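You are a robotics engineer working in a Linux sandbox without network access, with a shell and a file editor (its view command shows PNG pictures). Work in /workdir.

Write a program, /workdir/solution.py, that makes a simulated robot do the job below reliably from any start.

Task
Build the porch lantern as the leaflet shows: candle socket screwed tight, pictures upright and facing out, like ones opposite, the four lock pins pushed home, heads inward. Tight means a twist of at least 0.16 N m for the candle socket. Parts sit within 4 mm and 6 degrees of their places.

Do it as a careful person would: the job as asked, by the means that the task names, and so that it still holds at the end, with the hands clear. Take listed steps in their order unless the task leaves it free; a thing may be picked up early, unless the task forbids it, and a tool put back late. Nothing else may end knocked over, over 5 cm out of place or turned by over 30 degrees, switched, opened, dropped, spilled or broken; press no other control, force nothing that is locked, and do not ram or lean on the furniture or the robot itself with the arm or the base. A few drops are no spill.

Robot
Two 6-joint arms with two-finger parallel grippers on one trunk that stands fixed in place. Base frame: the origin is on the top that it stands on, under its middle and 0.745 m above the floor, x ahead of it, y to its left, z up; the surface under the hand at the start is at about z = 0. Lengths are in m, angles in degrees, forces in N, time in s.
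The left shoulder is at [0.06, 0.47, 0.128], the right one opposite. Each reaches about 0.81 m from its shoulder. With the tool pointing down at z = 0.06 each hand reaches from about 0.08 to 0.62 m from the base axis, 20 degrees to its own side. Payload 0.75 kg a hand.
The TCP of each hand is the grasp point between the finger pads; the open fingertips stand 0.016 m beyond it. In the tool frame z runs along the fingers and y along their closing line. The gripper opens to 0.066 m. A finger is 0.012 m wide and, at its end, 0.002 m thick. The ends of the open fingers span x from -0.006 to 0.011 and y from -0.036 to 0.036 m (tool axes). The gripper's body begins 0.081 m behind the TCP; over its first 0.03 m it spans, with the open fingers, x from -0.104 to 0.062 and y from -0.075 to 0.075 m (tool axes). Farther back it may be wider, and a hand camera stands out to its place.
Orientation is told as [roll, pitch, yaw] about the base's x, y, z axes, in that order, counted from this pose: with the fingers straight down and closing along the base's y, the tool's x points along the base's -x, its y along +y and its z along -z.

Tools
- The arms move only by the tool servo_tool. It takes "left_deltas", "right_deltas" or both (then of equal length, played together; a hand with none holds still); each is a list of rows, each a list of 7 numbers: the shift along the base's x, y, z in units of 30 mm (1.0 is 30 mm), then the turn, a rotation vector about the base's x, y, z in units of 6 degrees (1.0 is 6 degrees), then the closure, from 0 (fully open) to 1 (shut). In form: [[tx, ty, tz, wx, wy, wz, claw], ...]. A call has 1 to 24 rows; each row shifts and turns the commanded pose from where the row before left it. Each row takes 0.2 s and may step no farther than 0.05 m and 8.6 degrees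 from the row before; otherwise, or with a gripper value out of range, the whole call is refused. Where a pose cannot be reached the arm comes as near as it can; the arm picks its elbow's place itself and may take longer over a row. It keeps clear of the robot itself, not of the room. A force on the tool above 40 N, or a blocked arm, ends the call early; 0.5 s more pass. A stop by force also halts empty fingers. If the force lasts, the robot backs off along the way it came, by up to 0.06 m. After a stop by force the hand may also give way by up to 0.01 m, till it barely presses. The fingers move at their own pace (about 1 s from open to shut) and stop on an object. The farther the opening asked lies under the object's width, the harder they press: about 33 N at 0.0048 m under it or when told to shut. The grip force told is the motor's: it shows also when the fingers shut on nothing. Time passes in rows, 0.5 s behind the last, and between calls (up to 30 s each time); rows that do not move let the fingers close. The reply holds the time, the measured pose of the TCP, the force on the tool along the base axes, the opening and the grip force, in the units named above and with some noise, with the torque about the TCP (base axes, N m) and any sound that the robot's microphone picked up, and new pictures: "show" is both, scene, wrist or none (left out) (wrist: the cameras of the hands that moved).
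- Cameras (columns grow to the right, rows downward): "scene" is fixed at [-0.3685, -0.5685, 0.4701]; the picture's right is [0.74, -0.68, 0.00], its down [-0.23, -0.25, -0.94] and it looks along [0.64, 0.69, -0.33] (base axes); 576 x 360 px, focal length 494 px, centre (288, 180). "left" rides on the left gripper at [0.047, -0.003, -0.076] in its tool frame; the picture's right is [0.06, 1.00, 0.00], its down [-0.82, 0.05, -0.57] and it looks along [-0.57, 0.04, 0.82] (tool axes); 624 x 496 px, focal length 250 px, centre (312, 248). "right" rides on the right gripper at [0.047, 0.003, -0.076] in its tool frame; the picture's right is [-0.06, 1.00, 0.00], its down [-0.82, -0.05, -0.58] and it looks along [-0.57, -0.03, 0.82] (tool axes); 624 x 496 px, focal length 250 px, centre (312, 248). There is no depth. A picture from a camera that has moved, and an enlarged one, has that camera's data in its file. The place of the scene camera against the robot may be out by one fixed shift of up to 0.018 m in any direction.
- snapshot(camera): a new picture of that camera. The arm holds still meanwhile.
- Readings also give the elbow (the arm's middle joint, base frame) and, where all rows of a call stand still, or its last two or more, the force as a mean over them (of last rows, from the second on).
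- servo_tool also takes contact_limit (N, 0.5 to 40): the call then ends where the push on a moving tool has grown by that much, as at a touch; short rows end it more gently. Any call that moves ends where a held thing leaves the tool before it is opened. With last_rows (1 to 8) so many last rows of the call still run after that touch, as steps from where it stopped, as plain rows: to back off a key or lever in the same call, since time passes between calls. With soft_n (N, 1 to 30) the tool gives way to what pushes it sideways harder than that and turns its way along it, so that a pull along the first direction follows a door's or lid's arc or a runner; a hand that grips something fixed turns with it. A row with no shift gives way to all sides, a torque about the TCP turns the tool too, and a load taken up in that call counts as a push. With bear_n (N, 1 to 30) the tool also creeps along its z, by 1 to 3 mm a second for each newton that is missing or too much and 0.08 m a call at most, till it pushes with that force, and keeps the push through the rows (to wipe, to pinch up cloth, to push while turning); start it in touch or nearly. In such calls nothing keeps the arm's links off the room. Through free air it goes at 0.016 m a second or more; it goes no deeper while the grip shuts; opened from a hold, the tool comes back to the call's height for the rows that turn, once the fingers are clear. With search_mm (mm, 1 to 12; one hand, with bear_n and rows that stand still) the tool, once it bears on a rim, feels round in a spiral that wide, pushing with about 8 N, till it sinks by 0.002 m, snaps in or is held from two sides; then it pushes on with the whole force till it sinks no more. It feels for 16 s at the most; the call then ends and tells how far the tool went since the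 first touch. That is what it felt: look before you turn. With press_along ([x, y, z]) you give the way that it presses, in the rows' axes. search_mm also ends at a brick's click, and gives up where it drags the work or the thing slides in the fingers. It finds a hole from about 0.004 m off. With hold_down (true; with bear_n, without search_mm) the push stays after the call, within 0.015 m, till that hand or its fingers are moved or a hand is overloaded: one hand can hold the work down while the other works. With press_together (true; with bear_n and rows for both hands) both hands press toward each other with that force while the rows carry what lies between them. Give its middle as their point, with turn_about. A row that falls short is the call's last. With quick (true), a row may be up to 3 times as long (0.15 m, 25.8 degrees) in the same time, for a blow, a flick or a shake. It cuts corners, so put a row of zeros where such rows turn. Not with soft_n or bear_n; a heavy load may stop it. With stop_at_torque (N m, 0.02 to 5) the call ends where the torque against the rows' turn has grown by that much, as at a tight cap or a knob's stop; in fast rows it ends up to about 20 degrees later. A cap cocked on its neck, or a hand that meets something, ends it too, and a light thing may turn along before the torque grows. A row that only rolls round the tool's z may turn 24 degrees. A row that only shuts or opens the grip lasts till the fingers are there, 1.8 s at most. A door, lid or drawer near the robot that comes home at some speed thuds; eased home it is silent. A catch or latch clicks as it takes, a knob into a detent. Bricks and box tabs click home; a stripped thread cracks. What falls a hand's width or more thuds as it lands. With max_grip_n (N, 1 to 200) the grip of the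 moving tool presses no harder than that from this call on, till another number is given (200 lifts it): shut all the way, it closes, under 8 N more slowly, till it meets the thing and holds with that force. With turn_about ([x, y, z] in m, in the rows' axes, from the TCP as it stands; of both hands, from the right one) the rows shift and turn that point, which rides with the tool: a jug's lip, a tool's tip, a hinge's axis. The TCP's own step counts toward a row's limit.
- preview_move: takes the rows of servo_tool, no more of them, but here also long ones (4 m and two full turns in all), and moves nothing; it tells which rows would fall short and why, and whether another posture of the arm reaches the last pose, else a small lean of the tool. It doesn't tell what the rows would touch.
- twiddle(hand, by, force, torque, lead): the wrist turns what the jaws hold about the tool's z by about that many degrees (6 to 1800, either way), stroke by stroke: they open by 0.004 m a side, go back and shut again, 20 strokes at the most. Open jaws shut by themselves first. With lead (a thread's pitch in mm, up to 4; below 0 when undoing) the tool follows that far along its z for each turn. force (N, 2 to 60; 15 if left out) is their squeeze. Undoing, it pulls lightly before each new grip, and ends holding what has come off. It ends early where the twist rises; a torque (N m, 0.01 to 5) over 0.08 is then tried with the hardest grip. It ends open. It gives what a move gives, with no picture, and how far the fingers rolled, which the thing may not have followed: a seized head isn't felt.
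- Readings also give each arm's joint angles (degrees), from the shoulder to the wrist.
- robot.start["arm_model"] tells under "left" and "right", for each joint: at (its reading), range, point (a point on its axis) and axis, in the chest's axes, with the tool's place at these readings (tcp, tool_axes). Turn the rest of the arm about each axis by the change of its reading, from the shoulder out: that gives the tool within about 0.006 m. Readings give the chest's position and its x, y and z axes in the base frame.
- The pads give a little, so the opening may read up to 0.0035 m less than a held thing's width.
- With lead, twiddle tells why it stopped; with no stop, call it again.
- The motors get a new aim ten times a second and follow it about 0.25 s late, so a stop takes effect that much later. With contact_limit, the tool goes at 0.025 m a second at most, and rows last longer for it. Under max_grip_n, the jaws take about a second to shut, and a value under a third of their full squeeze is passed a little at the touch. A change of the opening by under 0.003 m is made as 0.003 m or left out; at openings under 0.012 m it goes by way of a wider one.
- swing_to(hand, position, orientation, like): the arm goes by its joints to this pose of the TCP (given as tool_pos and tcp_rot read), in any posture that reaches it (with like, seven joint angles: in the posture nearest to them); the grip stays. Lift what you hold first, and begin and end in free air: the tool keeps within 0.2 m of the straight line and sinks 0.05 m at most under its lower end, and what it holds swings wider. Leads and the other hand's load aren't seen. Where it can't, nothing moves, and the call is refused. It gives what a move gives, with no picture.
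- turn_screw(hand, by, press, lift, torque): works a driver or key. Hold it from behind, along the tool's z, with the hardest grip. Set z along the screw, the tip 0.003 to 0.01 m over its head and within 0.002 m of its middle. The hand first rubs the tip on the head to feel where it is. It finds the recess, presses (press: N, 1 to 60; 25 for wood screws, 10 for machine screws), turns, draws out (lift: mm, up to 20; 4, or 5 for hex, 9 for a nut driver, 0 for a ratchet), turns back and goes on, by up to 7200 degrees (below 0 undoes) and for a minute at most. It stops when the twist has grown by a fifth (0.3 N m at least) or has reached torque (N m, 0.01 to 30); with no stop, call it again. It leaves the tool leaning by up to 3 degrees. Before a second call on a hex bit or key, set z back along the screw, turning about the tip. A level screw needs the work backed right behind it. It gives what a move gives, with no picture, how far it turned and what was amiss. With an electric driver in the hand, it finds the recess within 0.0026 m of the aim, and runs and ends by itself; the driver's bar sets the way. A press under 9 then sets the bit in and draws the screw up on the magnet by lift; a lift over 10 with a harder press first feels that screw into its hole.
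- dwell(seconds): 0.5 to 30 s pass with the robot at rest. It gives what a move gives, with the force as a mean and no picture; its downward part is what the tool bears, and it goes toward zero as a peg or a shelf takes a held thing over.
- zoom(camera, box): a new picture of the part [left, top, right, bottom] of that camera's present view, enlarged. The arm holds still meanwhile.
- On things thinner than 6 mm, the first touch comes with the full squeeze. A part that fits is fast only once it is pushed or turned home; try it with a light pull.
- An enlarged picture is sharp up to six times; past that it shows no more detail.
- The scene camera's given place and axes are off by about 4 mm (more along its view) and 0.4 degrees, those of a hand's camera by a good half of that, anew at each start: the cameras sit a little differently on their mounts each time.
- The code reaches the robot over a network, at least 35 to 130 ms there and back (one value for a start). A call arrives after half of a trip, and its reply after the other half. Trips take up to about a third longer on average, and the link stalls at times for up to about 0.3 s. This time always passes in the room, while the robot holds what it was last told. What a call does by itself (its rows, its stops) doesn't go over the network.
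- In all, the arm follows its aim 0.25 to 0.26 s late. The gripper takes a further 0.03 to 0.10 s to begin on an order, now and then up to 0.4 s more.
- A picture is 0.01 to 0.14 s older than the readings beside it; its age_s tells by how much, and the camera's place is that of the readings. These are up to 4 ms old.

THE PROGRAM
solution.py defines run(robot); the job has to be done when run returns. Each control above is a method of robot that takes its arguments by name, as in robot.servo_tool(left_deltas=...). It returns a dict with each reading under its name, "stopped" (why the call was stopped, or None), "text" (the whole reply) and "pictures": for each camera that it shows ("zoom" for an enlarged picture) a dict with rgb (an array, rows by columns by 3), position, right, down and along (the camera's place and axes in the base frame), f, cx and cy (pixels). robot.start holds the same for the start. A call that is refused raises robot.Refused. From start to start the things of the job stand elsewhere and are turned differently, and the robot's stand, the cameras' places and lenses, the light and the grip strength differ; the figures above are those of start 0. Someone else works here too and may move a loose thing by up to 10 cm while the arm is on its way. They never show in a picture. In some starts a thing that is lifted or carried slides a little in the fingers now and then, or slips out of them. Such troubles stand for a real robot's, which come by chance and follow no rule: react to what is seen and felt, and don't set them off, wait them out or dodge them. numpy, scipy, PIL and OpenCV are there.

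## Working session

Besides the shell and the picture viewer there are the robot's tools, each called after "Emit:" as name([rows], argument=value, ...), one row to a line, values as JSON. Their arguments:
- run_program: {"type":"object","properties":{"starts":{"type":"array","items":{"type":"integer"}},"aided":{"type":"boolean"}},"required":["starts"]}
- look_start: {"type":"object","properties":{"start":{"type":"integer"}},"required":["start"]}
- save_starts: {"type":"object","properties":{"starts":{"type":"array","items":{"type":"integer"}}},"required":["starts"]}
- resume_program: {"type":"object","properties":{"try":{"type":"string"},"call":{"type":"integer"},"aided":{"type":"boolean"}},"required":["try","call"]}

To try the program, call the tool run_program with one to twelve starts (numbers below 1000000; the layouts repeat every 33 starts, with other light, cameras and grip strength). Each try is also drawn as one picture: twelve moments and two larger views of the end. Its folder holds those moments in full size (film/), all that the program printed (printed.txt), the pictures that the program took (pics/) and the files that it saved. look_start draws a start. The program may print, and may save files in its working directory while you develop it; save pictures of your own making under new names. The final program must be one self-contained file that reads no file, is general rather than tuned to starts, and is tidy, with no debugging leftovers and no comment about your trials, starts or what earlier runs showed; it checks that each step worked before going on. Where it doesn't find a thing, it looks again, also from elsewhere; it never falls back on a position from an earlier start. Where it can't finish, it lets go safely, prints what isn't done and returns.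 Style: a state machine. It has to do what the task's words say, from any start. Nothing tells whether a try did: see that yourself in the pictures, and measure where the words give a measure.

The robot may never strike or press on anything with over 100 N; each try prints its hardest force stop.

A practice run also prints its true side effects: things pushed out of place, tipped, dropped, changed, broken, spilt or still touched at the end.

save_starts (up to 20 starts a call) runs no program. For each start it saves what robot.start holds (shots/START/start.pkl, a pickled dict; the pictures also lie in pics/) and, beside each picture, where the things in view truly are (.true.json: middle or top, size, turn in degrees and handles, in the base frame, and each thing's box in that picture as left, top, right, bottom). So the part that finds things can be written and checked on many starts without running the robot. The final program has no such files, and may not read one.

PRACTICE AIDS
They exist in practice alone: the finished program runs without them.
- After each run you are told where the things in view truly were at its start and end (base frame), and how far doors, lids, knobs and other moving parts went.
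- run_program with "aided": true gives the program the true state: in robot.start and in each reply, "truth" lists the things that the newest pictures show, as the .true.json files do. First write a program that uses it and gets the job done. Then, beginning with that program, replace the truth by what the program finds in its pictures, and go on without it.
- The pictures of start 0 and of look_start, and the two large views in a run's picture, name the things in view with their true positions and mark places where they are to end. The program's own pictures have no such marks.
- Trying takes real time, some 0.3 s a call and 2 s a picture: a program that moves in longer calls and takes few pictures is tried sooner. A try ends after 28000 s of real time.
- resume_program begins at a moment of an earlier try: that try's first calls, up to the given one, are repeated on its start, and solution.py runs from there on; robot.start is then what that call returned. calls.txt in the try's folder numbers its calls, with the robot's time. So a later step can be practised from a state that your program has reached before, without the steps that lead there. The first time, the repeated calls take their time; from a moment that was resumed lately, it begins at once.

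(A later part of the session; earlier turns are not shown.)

```bash
cd /workdir; cat src/e_arm.py src/f_find.py
```

```text
# ---------------------------------------------------------------- the arms

WIDEST = 0.066
PLAY = np.array([0.16, 0.40, 0.37, 0.15, 0.17, 0.10]) * DEG
BACKLASH = 9 * MM
JOINT_OFFSETS = np.diag((np.array([1.5, 1.5, 1.5, 4, 3, 4]) * DEG) ** 2)
SHOULDER_MOUNT = spread(6, 0.3)
CAMERA_MOUNT = spread(2.5, 0.25)
STRAY = spread(0.4, 0.14)


def camera_pose(data):
    left, _, right = np.linalg.svd(np.array([data['right'], data['down'], data['along']]).T)
    return pose(data['position'], left @ right)


class Arm:
    """One arm: its calibration, its readings and its moves. Joint angles are as they are read."""

    def __init__(self, world, link, name):
        self.world, self.link, self.name = world, link, name
        self.side = 1 if name == 'left' else -1
        self.nominal = pose((0.06, self.side * 0.47, 0.128))
        self.shoulder = Node(world, None, self.nominal, SHOULDER_MOUNT)
        self.linkage = Linkage(world, self.shoulder, JOINT_OFFSETS)
        self.tool = Node(world, self.linkage, np.eye(4), STRAY)
        start = link.robot.start
        self.mount = inverse(self.read_pose(start)) @ camera_pose(start['pictures'][name])
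        self.camera = Camera(world, name, self.tool, self.mount, CAMERA_MOUNT, start['pictures'][name])
        self.command = inverse(self.nominal) @ self.read_pose(start)
        self.closure, self.sag = 0.0, np.zeros(6)
        self.held, self.grip, self.way = None, None, np.zeros(3)
        self.read(start)
        world.arms.append(self)

    @property
    def joints(self):
        return self.linkage.readings

    def doubt_calibration(self):
        self.shoulder.forget(SHOULDER_MOUNT)
        self.linkage.forget(JOINT_OFFSETS)
        self.tool.forget(STRAY)
        self.camera.forget(CAMERA_MOUNT)
        self.shoulder.local, self.camera.local = self.nominal, self.mount

    def read_pose(self, reply):
        rotation = Rotation.from_euler('xyz', reply[self.name + '_tcp_rot'], degrees=True)
        return pose(reply[self.name + '_tool_pos'], rotation.as_matrix() @ TOOL_DOWN)

    def read(self, reply):
        self.opening = reply[self.name + '_grip_width']
        self.squeeze = reply[self.name + '_gripper_force']
        self.torque = np.array(reply[self.name + '_ft_torque'])
        self.stand_at(self.read_pose(reply))

    def stand_at(self, read_pose):
        self.set_joints(solve_joints(inverse(self.nominal) @ read_pose))

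    def set_joints(self, joints):
        self.tool.fade(np.exp(-norm(joints - self.joints) / 0.8), STRAY)
        self.linkage.readings = joints

    def pose(self):
        return self.tool.pose()

    def pose_at(self, joints):
        return self.shoulder.local @ forward(joints + self.linkage.offsets) @ self.tool.local

    def joints_for(self, tool):
        wanted = inverse(self.shoulder.local) @ tool @ inverse(self.tool.local)
        return solve_joints(wanted) - self.linkage.offsets

    def room(self, joints):
        """How far the joints are from their nearest limit; negative beyond it."""
        bend = np.maximum(joints[..., 2] + min(self.linkage.offsets[2], 0) - CRANK, 0)
        wrist = np.sqrt(UPPER ** 2 + FOREARM ** 2 + 2 * UPPER * FOREARM * np.cos(bend))
        return np.minimum(np.minimum(joints - JOINT_LOW, JOINT_HIGH - joints).min(-1), (STRETCH - wrist) / 0.1)

    def solids(self, joints=None, opening=None):
        joints = self.joints if joints is None else joints
        upper, fore, tool = (self.shoulder.local @ link
                             for link in links(joints + self.linkage.offsets))
        tool = tool @ self.tool.local
        fingers = finger_poses(self.opening if opening is None else opening)
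        return [(tool @ finger, FINGER) for finger in fingers] + \
            [(tool, PALM), (fore, FOREARM_LINK), (upper, UPPER_LINK)]

    def row(self, aim):
        """The servo row that takes the commanded pose to an aim; shifts count in 0.1 mm."""
        joints = solve_joints(aim)
        if ((joints < JOINT_STOPS[0]) | (joints > JOINT_STOPS[1])).any():
            aim = forward(np.clip(joints, *JOINT_STOPS))
        shift = (aim[:3, 3] - self.command[:3, 3]).round(4)
        rotation = turn_vector(aim[:3, :3] @ self.command[:3, :3].T)
        self.command = pose(self.command[:3, 3] + shift, aim[:3, :3])
        return [float(value) for value in (*shift / 0.03, *rotation / (6 * DEG), self.closure)]

    def rows(self, aims, pace):
        """Rows through joint aims, none longer than the pace allows."""
        rows, last = [], solve_joints(self.command)
        for aim in np.clip(aims, *JOINT_STOPS):
            step = difference(forward(last), forward(aim))
            count = int(max(norm(step[:3]) / pace, norm(step[3:]) / (pace * 3),
                            np.abs(aim - last).max() / (pace * 3.5))) + 1
            rows += [self.row(forward(last + (aim - last) * (k + 1) / count)) for k in range(count)]
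            last = aim
        return rows

    def send(self, rows, **options):
        """Plays servo rows; gives the reason if they were stopped."""
        for first in range(0, len(rows), 24):
            reply = self.link.call('servo_tool', **{self.name + '_deltas': rows[first:first + 24]},
                                   **options)
            if reply['stopped']:
                self.command = forward(self.joints - self.sag)
                return reply['stopped']
            if 'out of reach' in reply['text']:
                self.anchor()
                return 'out of reach'
        return None

    def follow(self, path, pace=0.03, free=True, **options):
        """Moves through joint angles, leading each joint by its sag and its friction.

        In free air the miss at the end corrects the estimate of the sag.
        """
        aims, last, lead, self.way = [], self.joints, np.zeros(6), np.zeros(3)
        for joints in path:
            moving = np.abs(joints - last) > 0.02 * DEG
            lead = np.where(moving, PLAY * np.sign(joints - last), lead)
            last = np.where(moving, joints, last)
            aims.append(joints + lead - self.sag)
        stopped = self.send(self.rows(aims + aims[-1:], pace), **options)
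        if free and not stopped:
            miss = np.clip(self.joints - path[-1], -0.6 * DEG, 0.6 * DEG)
            self.sag = np.clip(self.sag + 0.5 * miss * (lead != 0), -1.2 * DEG, 1.2 * DEG)
        return stopped

    def anchor(self):
        """Sets the commanded pose anew, to the one that keeps the tool where it is."""
        joints = np.clip(self.joints - self.sag, *JOINT_STOPS)
        read = self.nominal @ forward(joints)
        angles = Rotation.from_matrix(read[:3, :3] @ TOOL_DOWN).as_euler('xyz', degrees=True)
        self.link.call('swing_to', hand=self.name, position=read[:3, 3].tolist(), orientation=angles.tolist())
        self.command = forward(joints)

    def line(self, goal, start=None, step=0.008):
        """Joint angles along a straight line of the tool."""
        start = self.pose() if start is None else start
        offset = difference(start, goal)
        count = int(max(norm(offset[:3]) / step, norm(offset[3:]) / (6 * step))) + 1
        return [self.joints_for(start @ small_pose(offset * (k + 1) / count)) for k in range(count)]

    def glide(self, goal, step=0.008, **options):
        path = self.line(goal, step=step)
        if min(self.room(joints) for joints in path) < -2.5 * DEG:
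            raise StepFailed(f'the {self.name} arm cannot follow a straight line there')
        return self.follow(path, **options)

    def advance(self, goal, points, way, step, guided=0.0, patience=10 * MM):
        """Moves along a way in short steps and steers points that ride on the tool towards their goals.

        Over the last stretch, which is `guided` by the work, small misses are let be. Gives what is
        left of the way, once the tool is there or has hardly followed the last `patience` of its command.
        """
        riding, sent, lefts = apply(inverse(goal), points), [0.0], []
        takeup, self.way = 0.0 if way @ self.way > 0.8 else BACKLASH, way
        while True:
            places = apply(self.pose(), riding)
            miss = (points - places).mean(0)
            left = miss @ way
            lefts.append(left)
            progress = np.interp(sent[-1] - patience, sent, lefts, left=np.inf) - left
            if left < min(step / 3, 1.2 * MM) or progress < 0.15 * patience < 0.15 * (sent[-1] - takeup):
                return left
            rotation = 0.6 * shortened(turn_vector(goal @ inverse(self.pose())), (0.25 if left > guided else 1.5) * DEG)
            aside = shortened(miss - left * way, 0 if left > guided else 1.5 * MM)
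            shift = aside * min(0.7, 5 * MM / (norm(aside) + 1e-9)) + way * min(step, max(left, 1.5 * MM))
            sent.append(sent[-1] + shift @ way)
            shift += np.cross(rotation, self.pose()[:3, 3] - places.mean(0))
            aim = pose(self.command[:3, 3] + shift, turn(rotation) @ self.command[:3, :3])
            if self.send([self.row(aim), self.row(aim)]):
                return left

    def shift(self, offset, step=5 * MM):
        """Moves the tool, and what it holds, straight by an offset, with little drift to the sides."""
        goal = pose(offset) @ self.pose()
        point = goal @ self.held.local if self.held else goal
        return self.advance(goal, point[None, :3, 3], offset / norm(offset), step, patience=20 * MM)

    def push(self, shift):
        """Shifts the command alone; against a stop each millimetre gives about a newton."""
        aim = pose(shift) @ self.command
        return self.send([self.row(blend(self.command, aim, 0.5)), self.row(aim)])

    def relax(self):
        """Takes back what the command lies beyond the tool."""
        self.follow([self.joints], free=False)

    def roll(self, angle, step, **options):
        """Turns the last joint alone, keeping the push of the others."""
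        count = int(abs(angle) / step) + 1
        rows = [self.row(self.command @ pose(rotation=rot_z(angle / count))) for _ in range(count)]
        return self.send(rows, **options)

    def twist(self):
        """The torque with which the work resists a turn about the tool's z, as a mean of readings."""
        readings = []
        for _ in range(3):
            self.send([self.row(self.command)] * 2)
            readings.append(-self.torque @ self.pose()[:3, 2])
        return np.mean(readings)

    def close_along(self, wide, narrow, offset):
        """Closes the fingers from one opening to another while the tool shifts."""
        self.set_opening(wide)
        start, count, rows = self.command, int((wide - narrow) / (3.2 * MM)) + 1, []
        for share in np.arange(1, count + 1) / count:
            self.closure = float(1 - (wide + (narrow - wide) * share) / WIDEST)
            rows += [self.row(pose(offset * share) @ start) for _ in range(2)]
        self.send(rows)

    def set_opening(self, opening, **options):
        self.closure = float(np.clip(1 - opening / WIDEST, 0, 1))
        rows = [[0.0] * 6 + [self.closure]] * 3
        self.link.call('servo_tool', **{self.name + '_deltas': rows}, **options)


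class Link:
    """The calls to the robot; each reply brings the arms' readings up to date."""

    def __init__(self, robot, world):
        self.robot, self.world = robot, world

    def call(self, name, **arguments):
        try:
            reply = getattr(self.robot, name)(**arguments)
        except self.robot.Refused as refusal:
            raise StepFailed(f'{name} was refused: {refusal}') from refusal
        for arm in self.world.arms:
            if arm.name + '_tool_pos' in reply:
                arm.read(reply)
        for arm in self.world.arms:
            if arm.held and arm.opening < arm.grip.width - 3 * MM:
                body, arm.held = arm.held, None
                body.lose()
                raise StepFailed(f'the {body.name} slipped out of the {arm.name} hand')
        return reply


# ---------------------------------------------------------------- finding things by colour

TABLE_HUE = np.array([0.25, 0.32])
# Ranges of log brightness, log red/green and log green/blue, counted from the table's colour.
COLOURS = {
    'dark': ((-0.95, -0.1), (-0.14, 0.08), (-0.34, -0.11)),
    'red': ((-1.8, 0.2), (0.12, 0.9), (-0.25, 0.3)),
    'brass': ((-1.6, 0.6), (-0.15, 0.4), (0.17, 1.5)),
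    'wood': ((0.22, 1.2), (-0.3, -0.06), (-0.15, 0.06)),
    'wax': ((0.25, 1.2), (-0.3, -0.11), (-0.25, -0.08)),
    'paper': ((0.05, 1.3), (-0.42, -0.13), (-0.48, -0.16)),
    'maple': ((-1.8, 0.3), (0.5, 2.5), (-0.6, 0.3)),
    'pine': ((-2.0, 0.0), (-1.6, -0.42), (-0.4, 0.6)),
}


def log_colours(rgb):
    logs = np.log(cv2.GaussianBlur(rgb.astype(np.float32), (0, 0), 0.7) + 8)
    return np.dstack([logs.mean(2), logs[..., 0] - logs[..., 1], logs[..., 1] - logs[..., 2]])


def in_work_area(points):
    return ((points[..., :2] > WORK_AREA[0]) & (points[..., :2] < WORK_AREA[1])).all(-1)


class Pattern:
    """Points of a resting shape that show its colour from above, and points that do not."""

    def __init__(self, shape, colour, marks, blanks, step, least, height=0.0, yaws=None):
        self.shape, self.colour, self.least, self.height = shape, colour, least, height * MM
        self.marks, self.blanks, self.step = np.vstack(marks) * MM, np.vstack(blanks) * MM, step * MM
        reach = norm((self.marks - self.marks[0])[:, :2], axis=1).max()
        count = int(2 * np.pi / shape.symmetry * reach / self.step) + 1 if shape.symmetry else 1
        self.yaws = np.arange(count) * 2 * np.pi / max(shape.symmetry, 1) / count if yaws is None else yaws


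def lattice(xs, ys, zs):
    return np.array(list(itertools.product(xs, ys, zs)), float)


def border(half, z, count=4):
    return along(np.array(outline(rectangle(half, half, z))), np.full(4, count))[0]


def post_set_shape():
    """The holder with its posts, as far as they look the same in any turn."""
    solids, edges = [box(56, 56, 0, 31)], wires(box(56, 56, 0, 31))
    for x, y, z in POST_PLACES:
        shaft, head = box(11, 11, z, z + POST_BODY, x, y), box(6, 6, z + POST_BODY, z + POST_TOP, x, y)
        solids += [shaft, head]
        edges += wires(shaft) + uprights(head)
    return Shape(solids, edges, symmetry=4)


def rail_shape():
    """The top rail of a panel, which shows from above however the panels hide each other."""
    rail = box(PANEL_HALF_WIDTH, 2.5, PANEL_HEIGHT - 9, PANEL_HEIGHT)
    return Shape([rail], outline(rail[4:]) + uprights(rail), symmetry=2)


PATTERNS = {
    'base': Pattern(BASE, 'dark', [lattice((12, -12, 34, -34), (20, -20, 36, -36), [BASE_TOP]),
                                   border(70, BASE_TOP)], [border(92, BASE_TOP)], 7, 0.72),
    'leaflet': Pattern(LEAFLET, 'paper', [on_leaflet((0, -100, 100, -200, 200), (10, 50, 130, 200, 290))],
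                       [lattice([-14], np.arange(-200, 201, 50), [0]), on_leaflet((-228, 228), (0, 15, 30))],
                       10, 0.5, yaws=np.arange(-24, 25, 3) * DEG),
    'post holder': Pattern(post_set_shape(), 'red',
                           [place + lattice([0], [0], (165, 135, 100, 60, 15)) for place in POST_PLACES],
                           [lattice((-60, 0, 60), (-32, 32), (100, 165)),
                            lattice((-32, 32), (-60, 0, 60), (100, 165)),
                            POST_PLACES + (0, 0, 190)], 5, 0.5),
    'panel': Pattern(rail_shape(), 'wood',
                     [lattice((0, -12, 12, -24, 24, -36, 36, -49, 49), [0], [PANEL_HEIGHT])],
                     [lattice((-30, 0, 30), (-9, 9), [PANEL_HEIGHT]),
                      lattice((-59, -58, 58, 59), (-1, 1), [PANEL_HEIGHT])], 2, 0.65, RACK_FLOOR),
    'frame': Pattern(FRAME, 'dark', [lattice((35, -35), [0], [12]), border(68, 12), border(53, 12, 3)],
                     [border(88, 12), lattice((-25, 0, 25), (-29, 29), [12])], 6, 0.6),
    'socket': Pattern(SOCKET, 'brass', [[(0, 0, 28)], circle(16, 29, 12)], [circle(30, 26, 12)], 3, 0.55),
    'candle': Pattern(CANDLE, 'wax', [circle(9, 50, 6), circle(14, 50, 10)], [circle(25, 50, 12)],
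                      3, 0.5),
    'pin': Pattern(PIN, 'wood', [[(-7, 0, 16)], lattice((-10, -4), (-3, 3), [16]),
                                 lattice((8, 12, 16, 20, 23), [0], [6])],
                   [lattice((12, 20), (-8, 8), [6]), [(33, 0, 6), (-21, 0, 16), (-7, 12, 16),
                                                      (-7, -12, 16)]], 1.6, 0.55),
}


class Colours:
    """A picture's colours, counted from the table's, and which pixels show no known thing."""

    def __init__(self, world, picture):
        self.picture, self.where = picture, picture.camera.pose()
        self.values = log_colours(picture.rgb)
        grid = np.stack(np.meshgrid(*(np.arange(3, size + 3, 6) for size in picture.size)), -1)
        ground = self.on_plane(grid.reshape(-1, 2), 0.0)
        clear = ~world.screen(picture.camera, self.where)(apply(inverse(self.where), ground))
        self.clear = clear.reshape(grid.shape[:2])
        cells = np.minimum(grid.reshape(-1, 2), picture.size - 1)[clear & in_work_area(ground)]
        table = self.values[cells[:, 1], cells[:, 0]]
        table = table[(np.abs(table[:, 1:] - TABLE_HUE) < 0.09).all(1)]
        if len(table) > 700:
            picture.camera.table_colours.append(np.median(table, axis=0))
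        self.values -= np.median(picture.camera.table_colours or [(4.75, *TABLE_HUE)], axis=0)

    def on_plane(self, pixels, height):
        """Where the pixels' rays meet a level plane, or else a point far along them."""
        rays = np.c_[(pixels - self.picture.centre) / self.picture.focal, np.ones(len(pixels))]
        rays = rays @ self.where[:3, :3].T
        length = (self.where[2, 3] - height) / np.maximum(-rays[:, 2:], 1e-6)
        return self.where[:3, 3] + rays * np.clip(length, 0.01, 2)

    def mask(self, colour):
        low, high = np.array(COLOURS[colour]).T
        return ((self.values > low) & (self.values < high)).all(2)

    def sample(self, mask, points):
        """The mask at points of the base frame, and which of them can be told."""
        pixels = self.picture.project(apply(inverse(self.where), points))
        x, y = np.moveaxis(np.clip(pixels.round(), 0, self.picture.size - 1).astype(int), -1, 0)
        return mask[y, x], self.picture.contains(pixels, 0) & self.clear[y // 6, x // 6]

    def candidates(self, pattern, count=4):
        """The resting poses at which a pattern matches best."""
        mask = self.mask(pattern.colour)
        y, x = np.nonzero(mask)
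        keys = self.on_plane(np.c_[x, y][self.clear[y // 6, x // 6]], pattern.marks[0, 2] + pattern.height)
        keys = keys[in_work_area(keys)]
        keys = keys[np.unique(np.round(keys[:, :2] / pattern.step) @ (1, 4096), return_index=True)[1]]
        keys = keys[RANDOM.permutation(len(keys))[:2500]]
        scores, poses = [], []
        for yaw in pattern.yaws:
            origins = keys - rot_z(yaw) @ pattern.marks[0]
            score = np.zeros(len(keys))
            for points, sign, share in ((pattern.marks, 1, 0.75), (pattern.blanks, -1, 0.5)):
                hits, told = self.sample(mask, origins[:, None] + points @ rot_z(yaw).T)
                score += sign * (hits & told).sum(1) / np.maximum(told.sum(1), 1)
                score -= told.mean(1) < share
            scores.append(score)
            poses.append(np.c_[origins[:, :2], np.full(len(keys), yaw)])
        scores, poses, found = np.concatenate(scores), np.concatenate(poses), []
        while len(found) < count and len(scores) and scores.max() > pattern.least:
            x, y, yaw = poses[(scores + 1e-3 * RANDOM.random(len(scores))).argmax()]
            found.append(pose((x, y, pattern.height), rot_z(yaw)))
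            scores[norm(poses[:, :2] - (x, y), axis=1) < min(pattern.shape.radius, 0.025) + 3 * pattern.step] = -1
        return found
```

```bash
cd /workdir; cat src/g_plan.py src/h_eyes.py
```

```text
# ---------------------------------------------------------------- keeping clear

TRAVEL_MARGIN = 14 * MM
FAR = 35 * MM
OUTSIDE_HEIGHT = 0.27
TALLEST = 0.215
RETREATS = ((0, 0.03), (0, 0.07), (0, 0.12), (0, 0.18), (0.03, 0), (0.06, 0.02), (0.12, 0.04))
FOLDING = np.array([0, -0.25, 0.2, 0, -0.05, 0])


class Room:
    """What one arm has to keep clear of, as points on the surfaces."""

    def __init__(self, arm, skip=(), extra=(), slack=0.0):
        world = arm.world
        self.arm, self.floor, self.area = arm, world.floor - slack, world.area
        self.overreach = min(arm.room(arm.joints), 0) - 1.5 * DEG
        solids = world.solids([arm, arm.held, *skip]) + [(*solid, None) for solid in extra]
        solids += [(other.shoulder.local, PEDESTAL, None) for other in world.arms]
        clouds = [np.c_[apply(where, shape.skin),
                        np.full(len(shape.skin), 12 * MM if isinstance(owner, Arm) else 0)]
                  for where, shape, owner in solids]
        self.cloud = np.vstack(clouds)
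        self.pedestal = np.arange(len(self.cloud)) >= sum(len(cloud) for cloud in clouds[:-2])

    @staticmethod
    def distance(where, shape, cloud):
        local = (cloud[:, :3] - where[:3, 3]) @ where[:3, :3]
        near = (np.abs(local - shape.centre) < shape.half + FAR).all(1)
        return (shape.distance(local[near]) - cloud[near, 3]).min() if near.any() else FAR

    def gap(self, where, shape, cloud):
        """The gap to the things, to the floor and to what may stand outside the work area."""
        corners = apply(where, shape.corners)
        inside = np.minimum(corners[:, :2] - self.area[0], self.area[1] - corners[:, :2]).min(1)
        return min(self.distance(where, shape, cloud), corners[:, 2].min() - self.floor,
                   np.maximum(inside + TRAVEL_MARGIN, corners[:, 2] - OUTSIDE_HEIGHT).min())

    def clearance(self, joints, opening=None, load=None):
        """The least gap round the arm and a load (shape, pose in the tool); negative if none."""
        arm = self.arm
        if arm.room(joints) < self.overreach:
            return -1.0
        solids = arm.solids(joints, opening)
        tool = solids[2][0]
        near = self.cloud[((self.cloud[:, :3] - tool[:3, 3]) ** 2).sum(1) < 0.28 ** 2]
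        gaps = [self.gap(*solids[0], near), self.gap(*solids[1], near),
                self.gap(*solids[2], near) - 5 * MM,
                self.distance(*solids[3], self.cloud[~self.pedestal]) - 10 * MM,
                apply(solids[3][0], FOREARM_LINK.corners)[:, 2].min() - self.floor - 10 * MM,
                self.distance(*solids[4], self.cloud[~self.pedestal & (self.cloud[:, 2] > 0.15)]) - 10 * MM]
        if load:
            gaps.append(self.gap(tool @ load[1], load[0], near))
        return min(gaps)

    def free_roll(self, sense, opening):
        """How far the last joint can turn one way."""
        joints, step = self.arm.joints.copy(), np.r_[np.zeros(5), sense * 6 * DEG]
        while abs(joints[5] + step[5]) < 160 * DEG or joints[5] * sense < 0:
            if self.clearance(joints + step, opening) < 6 * MM:
                break
            joints += step
        return joints[5] - self.arm.joints[5]

    def route(self, goal, start=None):
        """Joint angles from the present ones to a goal, round everything in the way."""
        arm = self.arm
        start = arm.joints if start is None else start
        load = arm.held and (arm.held.shape, arm.held.local)
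        ends = [(arm.pose_at(joints), self.clearance(joints, load=load)) for joints in (start, goal)]

        def passable(joints):
            tool = arm.pose_at(joints)
            if load and tilt_of(tool @ load[1]) > 0.4 + max(tilt_of(end @ load[1]) for end, _ in ends):
                return False
            aways = [(max(norm(tool[:3, 3] - end[:3, 3]) - 0.03, 0), gap) for end, gap in ends]
            need = min(margin, *(gap - 1.5 * MM + min(0.2 + 30 * away ** 2, 0.8) * away for away, gap in aways))
            return self.clearance(joints, load=load) >= need

        nodes = [start, goal] + [arm.joints_for(raised(end @ pose(-UP * back), height))
                                 for end, _ in ends for back, height in RETREATS]
        blocked, cleared, tested = set(), set(), 2
        for margin in np.linspace(TRAVEL_MARGIN, 0.6 * TRAVEL_MARGIN, 7):
            nodes[tested:] = [joints for joints in nodes[tested:] if arm.room(joints) > 0 and passable(joints)]
            tested, scaled = len(nodes), np.array(nodes) * JOINT_LEVERS
            lengths = norm(scaled[:, None] - scaled, axis=2) + 0.01
            for _ in range(200):
                for leg in blocked:
                    lengths[leg] = np.inf
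                chain, length = cheapest_chain(lengths)
                if length == np.inf:
                    break
                for a, b in [leg for leg in zip(chain, chain[1:]) if leg not in cleared]:
                    steps = joint_line(nodes[a], nodes[b])
                    if not all(passable(steps[k]) for k in RANDOM.permutation(len(steps) - 1)):
                        blocked.add((a, b))
                        break
                    cleared.add((a, b))
                else:
                    return [nodes[index] for index in chain[1:]]
            for joints, (end, _) in zip((start, goal), ends):
                for _ in range(8):
                    place = blend(ends[0][0], ends[1][0], RANDOM.random())[:3, 3] + RANDOM.normal(0, 0.08, 3)
                    place[2] = RANDOM.uniform(0.15, 0.42)
                    nodes.append(arm.joints_for(pose(place, rot_z(RANDOM.normal(0, 1)) @ end[:3, :3])))
                    nodes.append(joints + RANDOM.normal(FOLDING, 0.1) * RANDOM.uniform(0.3, 2))
        raise StepFailed(f'no free way for the {arm.name} arm')


JOINT_LEVERS = np.array([0.55, 0.5, 0.45, 0.25, 0.3, 0.12])


def joint_line(start, end):
    count = int(norm((end - start) * JOINT_LEVERS) / 0.016) + 1
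    return [start + (end - start) * (k + 1) / count for k in range(count)]


def cheapest_chain(costs):
    """The cheapest way from the first node of a cost matrix to the second, and its cost."""
    total, before = dijkstra(np.where(np.isfinite(costs), costs + 1e-6, 0), indices=0, return_predecessors=True)
    chain = [1]
    while np.isfinite(total[1]) and chain[0] != 0:
        chain.insert(0, int(before[chain[0]]))
    return chain, total[1]


def travel(arm, joints):
    """Takes an arm through free air to joint angles."""
    arm.anchor()
    chain = [arm.joints] + Room(arm).route(joints)
    path = [step for a, b in zip(chain, chain[1:]) for step in joint_line(a, b)[::-2][::-1]]
    stopped = arm.follow(path + path[-1:], pace=0.025 if arm.held else 0.04)
    if stopped:
        raise StepFailed(f'the {arm.name} arm was stopped on its way: {stopped}')
    if norm(arm.pose()[:3, 3] - arm.pose_at(joints)[:3, 3]) > 6 * MM:
        arm.follow([joints])


# ---------------------------------------------------------------- looking

SIGHT = np.array([-0.12, 0.0, 0.993])
RESTING = spread([15, 15, 0.4], [0.2, 0.2, 10])
LEANING = spread([15, 15, 0.5], [2.5, 0.3, 10])
SHOVED = spread([5, 5, 0.1], [0.1, 0.1, 3])
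IN_RACK = spread([0.7, 0.3, 0.2], [2.5, 0.15, 0.3])
IN_HOLDER = spread(0.5, [0.8, 0.8, 2.5])
MOTIF = lattice(np.arange(-24, 25, 3), [-3.2], np.arange(45, 100, 3)) * MM


class Eyes:
    """Aims the cameras, takes pictures and works them into the estimate."""

    def __init__(self, world, link):
        self.world, self.link = world, link
        start = link.robot.start['pictures']
        self.scene = Camera(world, 'scene', None, camera_pose(start['scene']), spread(12, 0.45),
                            start['scene'])
        self.cells = lattice(*(np.arange(low + 0.02, high, 0.035) for low, high in WORK_AREA.T), [0.02])
        self.times_seen = np.zeros(len(self.cells))
        self.picture = None

    def shoot(self, camera, points=None, margin=0.012):
        """A picture, enlarged to the given points; None if they are out of view."""
        if points is None:
            data = self.link.call('snapshot', camera=camera.name)['pictures'][camera.name]
        else:
            seen = apply(inverse(camera.pose()), points)
            pixels = camera.lens.project(seen)
            if not camera.lens.contains(pixels, -20).any():
                return None
            scale = camera.lens.focal / max(np.median(seen[:, 2]), 0.03)
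            low, high = (np.clip(ends, 0, camera.lens.size) for ends in
                         (pixels.min(0) - margin * scale, pixels.max(0) + margin * scale))
            share = np.clip(max(*(high - low) / camera.lens.size, scale / 5000), 1 / 6, 1)
            size = camera.lens.size * share
            corner = np.clip((low + high - size) / 2, 0, camera.lens.size - size)
            box = [float(value) for value in (*corner, *corner + size)]
            data = self.link.call('zoom', camera=camera.name, box=box)['pictures']['zoom']
        for arm in self.world.arms:
            if arm.camera is camera:
                arm.stand_at(camera_pose(data) @ inverse(arm.mount))
        return Picture(data, camera)

    def measure(self, picture, watched=()):
        """Fits the known bodies in a picture, the large and steady ones first."""
        bodies = sorted((body for body in self.world.bodies if body.shape is not LEAFLET), key=lambda body: (
            body.shape is not BASE, body not in watched, -body.shape.radius))
        return self.world.measure(picture, bodies, [*watched, *(body for body in bodies if body.parent is None)])

    def look(self, camera, watched, points=None, margin=0.012):
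        """Measures what shows in a picture of some bodies; gives those that are where they seem."""
        points = np.vstack([body.corners() for body in watched]) if points is None else points
        self.picture = self.shoot(camera, points, margin)
        fits = self.measure(self.picture, watched) if self.picture else {}
        return [body for body, fit in fits.items() if fit.good]

    def orient(self, post):
        """Lets the last picture vote on which way a post's grooves and hole face; True if that is new."""
        local = post.local
        for quarter in range(4):
            post.local = local @ pose(rotation=rot_z(quarter * np.pi / 2))
            fit = self.world.fit(self.picture, post, 1.0)
            post.votes[quarter] += (fit.matches - 0.5).sum() if fit else 0
        best = int(post.votes.argmax())
        post.local, post.votes = local @ pose(rotation=rot_z(best * np.pi / 2)), np.roll(post.votes, -best)
        if best:
            post.forget(IN_HOLDER)
        return best != 0

    def identify(self, panel):
        """Tells from the last picture which tree a panel shows, and on which side."""
        camera, colours = self.picture.camera, Colours(self.world, self.picture)
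        for half_turn in (np.eye(4), pose(rotation=rot_z(np.pi))):
            points = apply(panel.pose() @ half_turn, MOTIF)
            points = points[self.in_view(camera, camera.pose(), points, lens=self.picture)]
            counts = {kind: colours.sample(colours.mask(kind), points)[0].sum() for kind in ('maple', 'pine')}
            kind = max(counts, key=counts.get)
            if counts[kind] > max(12, 0.15 * len(points), 4 * min(counts.values())):
                panel.put(panel.parent, panel.pose() @ half_turn, IN_RACK / 4, IN_RACK)
                panel.kind = kind
                return

    def in_view(self, camera, where, points, skip=(), lens=None):
        seen, lens = apply(inverse(where), points), lens or camera.lens
        visible = lens.contains(lens.project(seen), 8)
        visible[visible] = ~self.world.screen(camera, where, skip)(seen[visible])
        return visible

    def viewpoints(self, arm, target, distances, count=60, spin=0.5):
        """Joint angles at which the arm's camera has a target in its clear upper half."""
        offset = target - arm.shoulder.local[:3, 3]
        found = []
        for _ in range(count * 25):
            rotation = tool_rotation(np.arctan2(offset[1], offset[0]) + RANDOM.uniform(-1.7, 1.7),
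                                     RANDOM.uniform(-0.2, 1.4), RANDOM.uniform(-spin, spin))
            place = target - rotation @ (SIGHT * RANDOM.uniform(*distances) + arm.mount[:3, 3])
            joints = arm.joints_for(pose(place, rotation))
            if arm.room(joints) > 4 * DEG and np.abs(joints[3]) < 2 and place[0] > 0.1:
                found.append(joints)
            if len(found) == count:
                break
        return found

    def take_best(self, arm, views, worth, extra=()):
        """Moves the arm to the worthiest of the views that it can get to."""
        room = Room(arm, extra=extra)
        views = [joints for joints in views if room.clearance(joints) > TRAVEL_MARGIN + 4 * MM]
        values = [worth(joints, arm.pose_at(joints) @ arm.camera.local)
                  - 0.15 * norm((joints - arm.joints) * JOINT_LEVERS) for joints in views]
        for index in np.argsort(values)[::-1][:4]:
            try:
                room.route(views[index])
            except StepFailed:
                continue
            travel(arm, views[index])
            return True
        return False

    def aim(self, arm, points, skip=(), distances=(0.16, 0.42), unlike=(), extra=(), steep=0.6):
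        """Moves an arm to where its camera sees the points well, from a new side if need be."""
        target = points.mean(0)

        def worth(_, where):
            line = where[:3, 3] - target
            direction = line / norm(line)
            likeness = max([abs(direction @ other) for other in unlike], default=0)
            return 2 * self.in_view(arm.camera, where, points, skip).mean() - 1.2 * norm(line) \
                - likeness ** 2 - 0.6 * abs(direction[2] - steep)
        return self.take_best(arm, self.viewpoints(arm, target, distances), worth, extra)

    def line_of_sight(self, camera, points):
        line = camera.pose()[:3, 3] - points.mean(0)
        return line / norm(line)

    def scan(self, arm, wanted, focus=None):
        """Looks at the part of the table seen least, and finds what it can of the wanted bodies."""
        need = 0.35 ** self.times_seen * (1 if focus is None else
                                          np.exp(-norm(self.cells - focus, axis=1) / 0.12))
        near = need * (norm(self.cells - arm.shoulder.local[:3, 3], axis=1) < 0.68)
        targets = self.cells[RANDOM.choice(len(near), 12, p=near ** 2 / (near ** 2).sum())]

        def covered(where):
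            offsets = where[:3, 3] - self.cells
            return self.in_view(arm.camera, where, self.cells) \
                & (norm(offsets, axis=1) < 0.62) & (norm(offsets[:, :2], axis=1) < 1.2 * offsets[:, 2])
        views = [view for target in targets for view in self.viewpoints(arm, target, (0.34, 0.5), 5, 1.5)]
        self.take_best(arm, views, lambda _, where: 4 * need[covered(where)].sum() / need.sum())
        self.spot(arm.camera, wanted)
        self.times_seen += covered(arm.camera.pose())

    def spot(self, camera, wanted):
        """Finds wanted bodies in a camera's present view."""
        picture = self.shoot(camera)
        self.measure(picture)
        for name, pattern in PATTERNS.items():
            missing = [body for body in wanted if body.name == name and not body.known]
            guesses = Colours(self.world, picture).candidates(pattern, len(missing) + 1) if missing else []
            for guess in guesses:
                close = picture
                if missing and pattern.shape.radius < 0.06:
                    close = self.shoot(camera, apply(guess, pattern.shape.corners), 0.025)
                    guess = next(iter(Colours(self.world, close).candidates(pattern, 1)), None)
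                if missing and guess is not None and self.confirm(close, missing[0], pattern, guess):
                    missing.pop(0)

    def confirm(self, picture, body, pattern, guess):
        """Takes a guess as the body's pose if the edges bear it out."""
        shape, body.shape = body.shape, pattern.shape
        body.put(None, guess, LEANING if shape is PANEL else RESTING, SHOVED)
        scale = picture.focal / norm(picture.camera.pose()[:3, 3] - body.middle())
        fit = self.world.fit(picture, body, 2 + 1.2 * pattern.step * scale)
        body.known = bool(fit and fit.good and fit.support > 0.58)
        if body.known:
            self.world.absorb(picture.camera, body, fit)
        body.shape = shape
        return body.known

    def calibrate(self, arm, base, count):
        """Pictures of the base from postures that differ as much as they can."""
        top = apply(base.pose(), rectangle(80, 80, BASE_TOP) * MM)
        postures, album = [arm.joints], []
        for _ in range(count + 3):
            def worth(joints, where):
                novelty = min(norm((joints - other) * (2, 2, 2, 1, 1, 0.6)) for other in postures)
                return novelty + 2 * self.in_view(arm.camera, where, top, [base]).mean()
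            self.take_best(arm, self.viewpoints(arm, top.mean(0), (0.3, 0.55), spin=1.6), worth)
            picture = self.shoot(arm.camera, apply(base.pose(), BASE.corners), 0.05)
            postures.append(arm.joints)
            fit = self.world.fit(picture, base)
            if fit and fit.good and fit.count > 60:
                self.world.absorb(arm.camera, base, fit)
                album.append((arm, arm.joints, fit))
            if len(album) == count:
                return album
        raise StepFailed(f'the {arm.name} camera does not show the base')

    def recalibrate(self, base, album):
        """Works through the calibration fits anew, now about the nearly right values."""
        present = [arm.joints for arm in self.world.arms]
        for arm in self.world.arms:
            arm.doubt_calibration()
        base.forget(RESTING)
        for arm, joints, fit in album:
            arm.set_joints(joints)
            self.world.absorb(arm.camera, base, fit)
        for arm, joints in zip(self.world.arms, present):
            arm.set_joints(joints)
```

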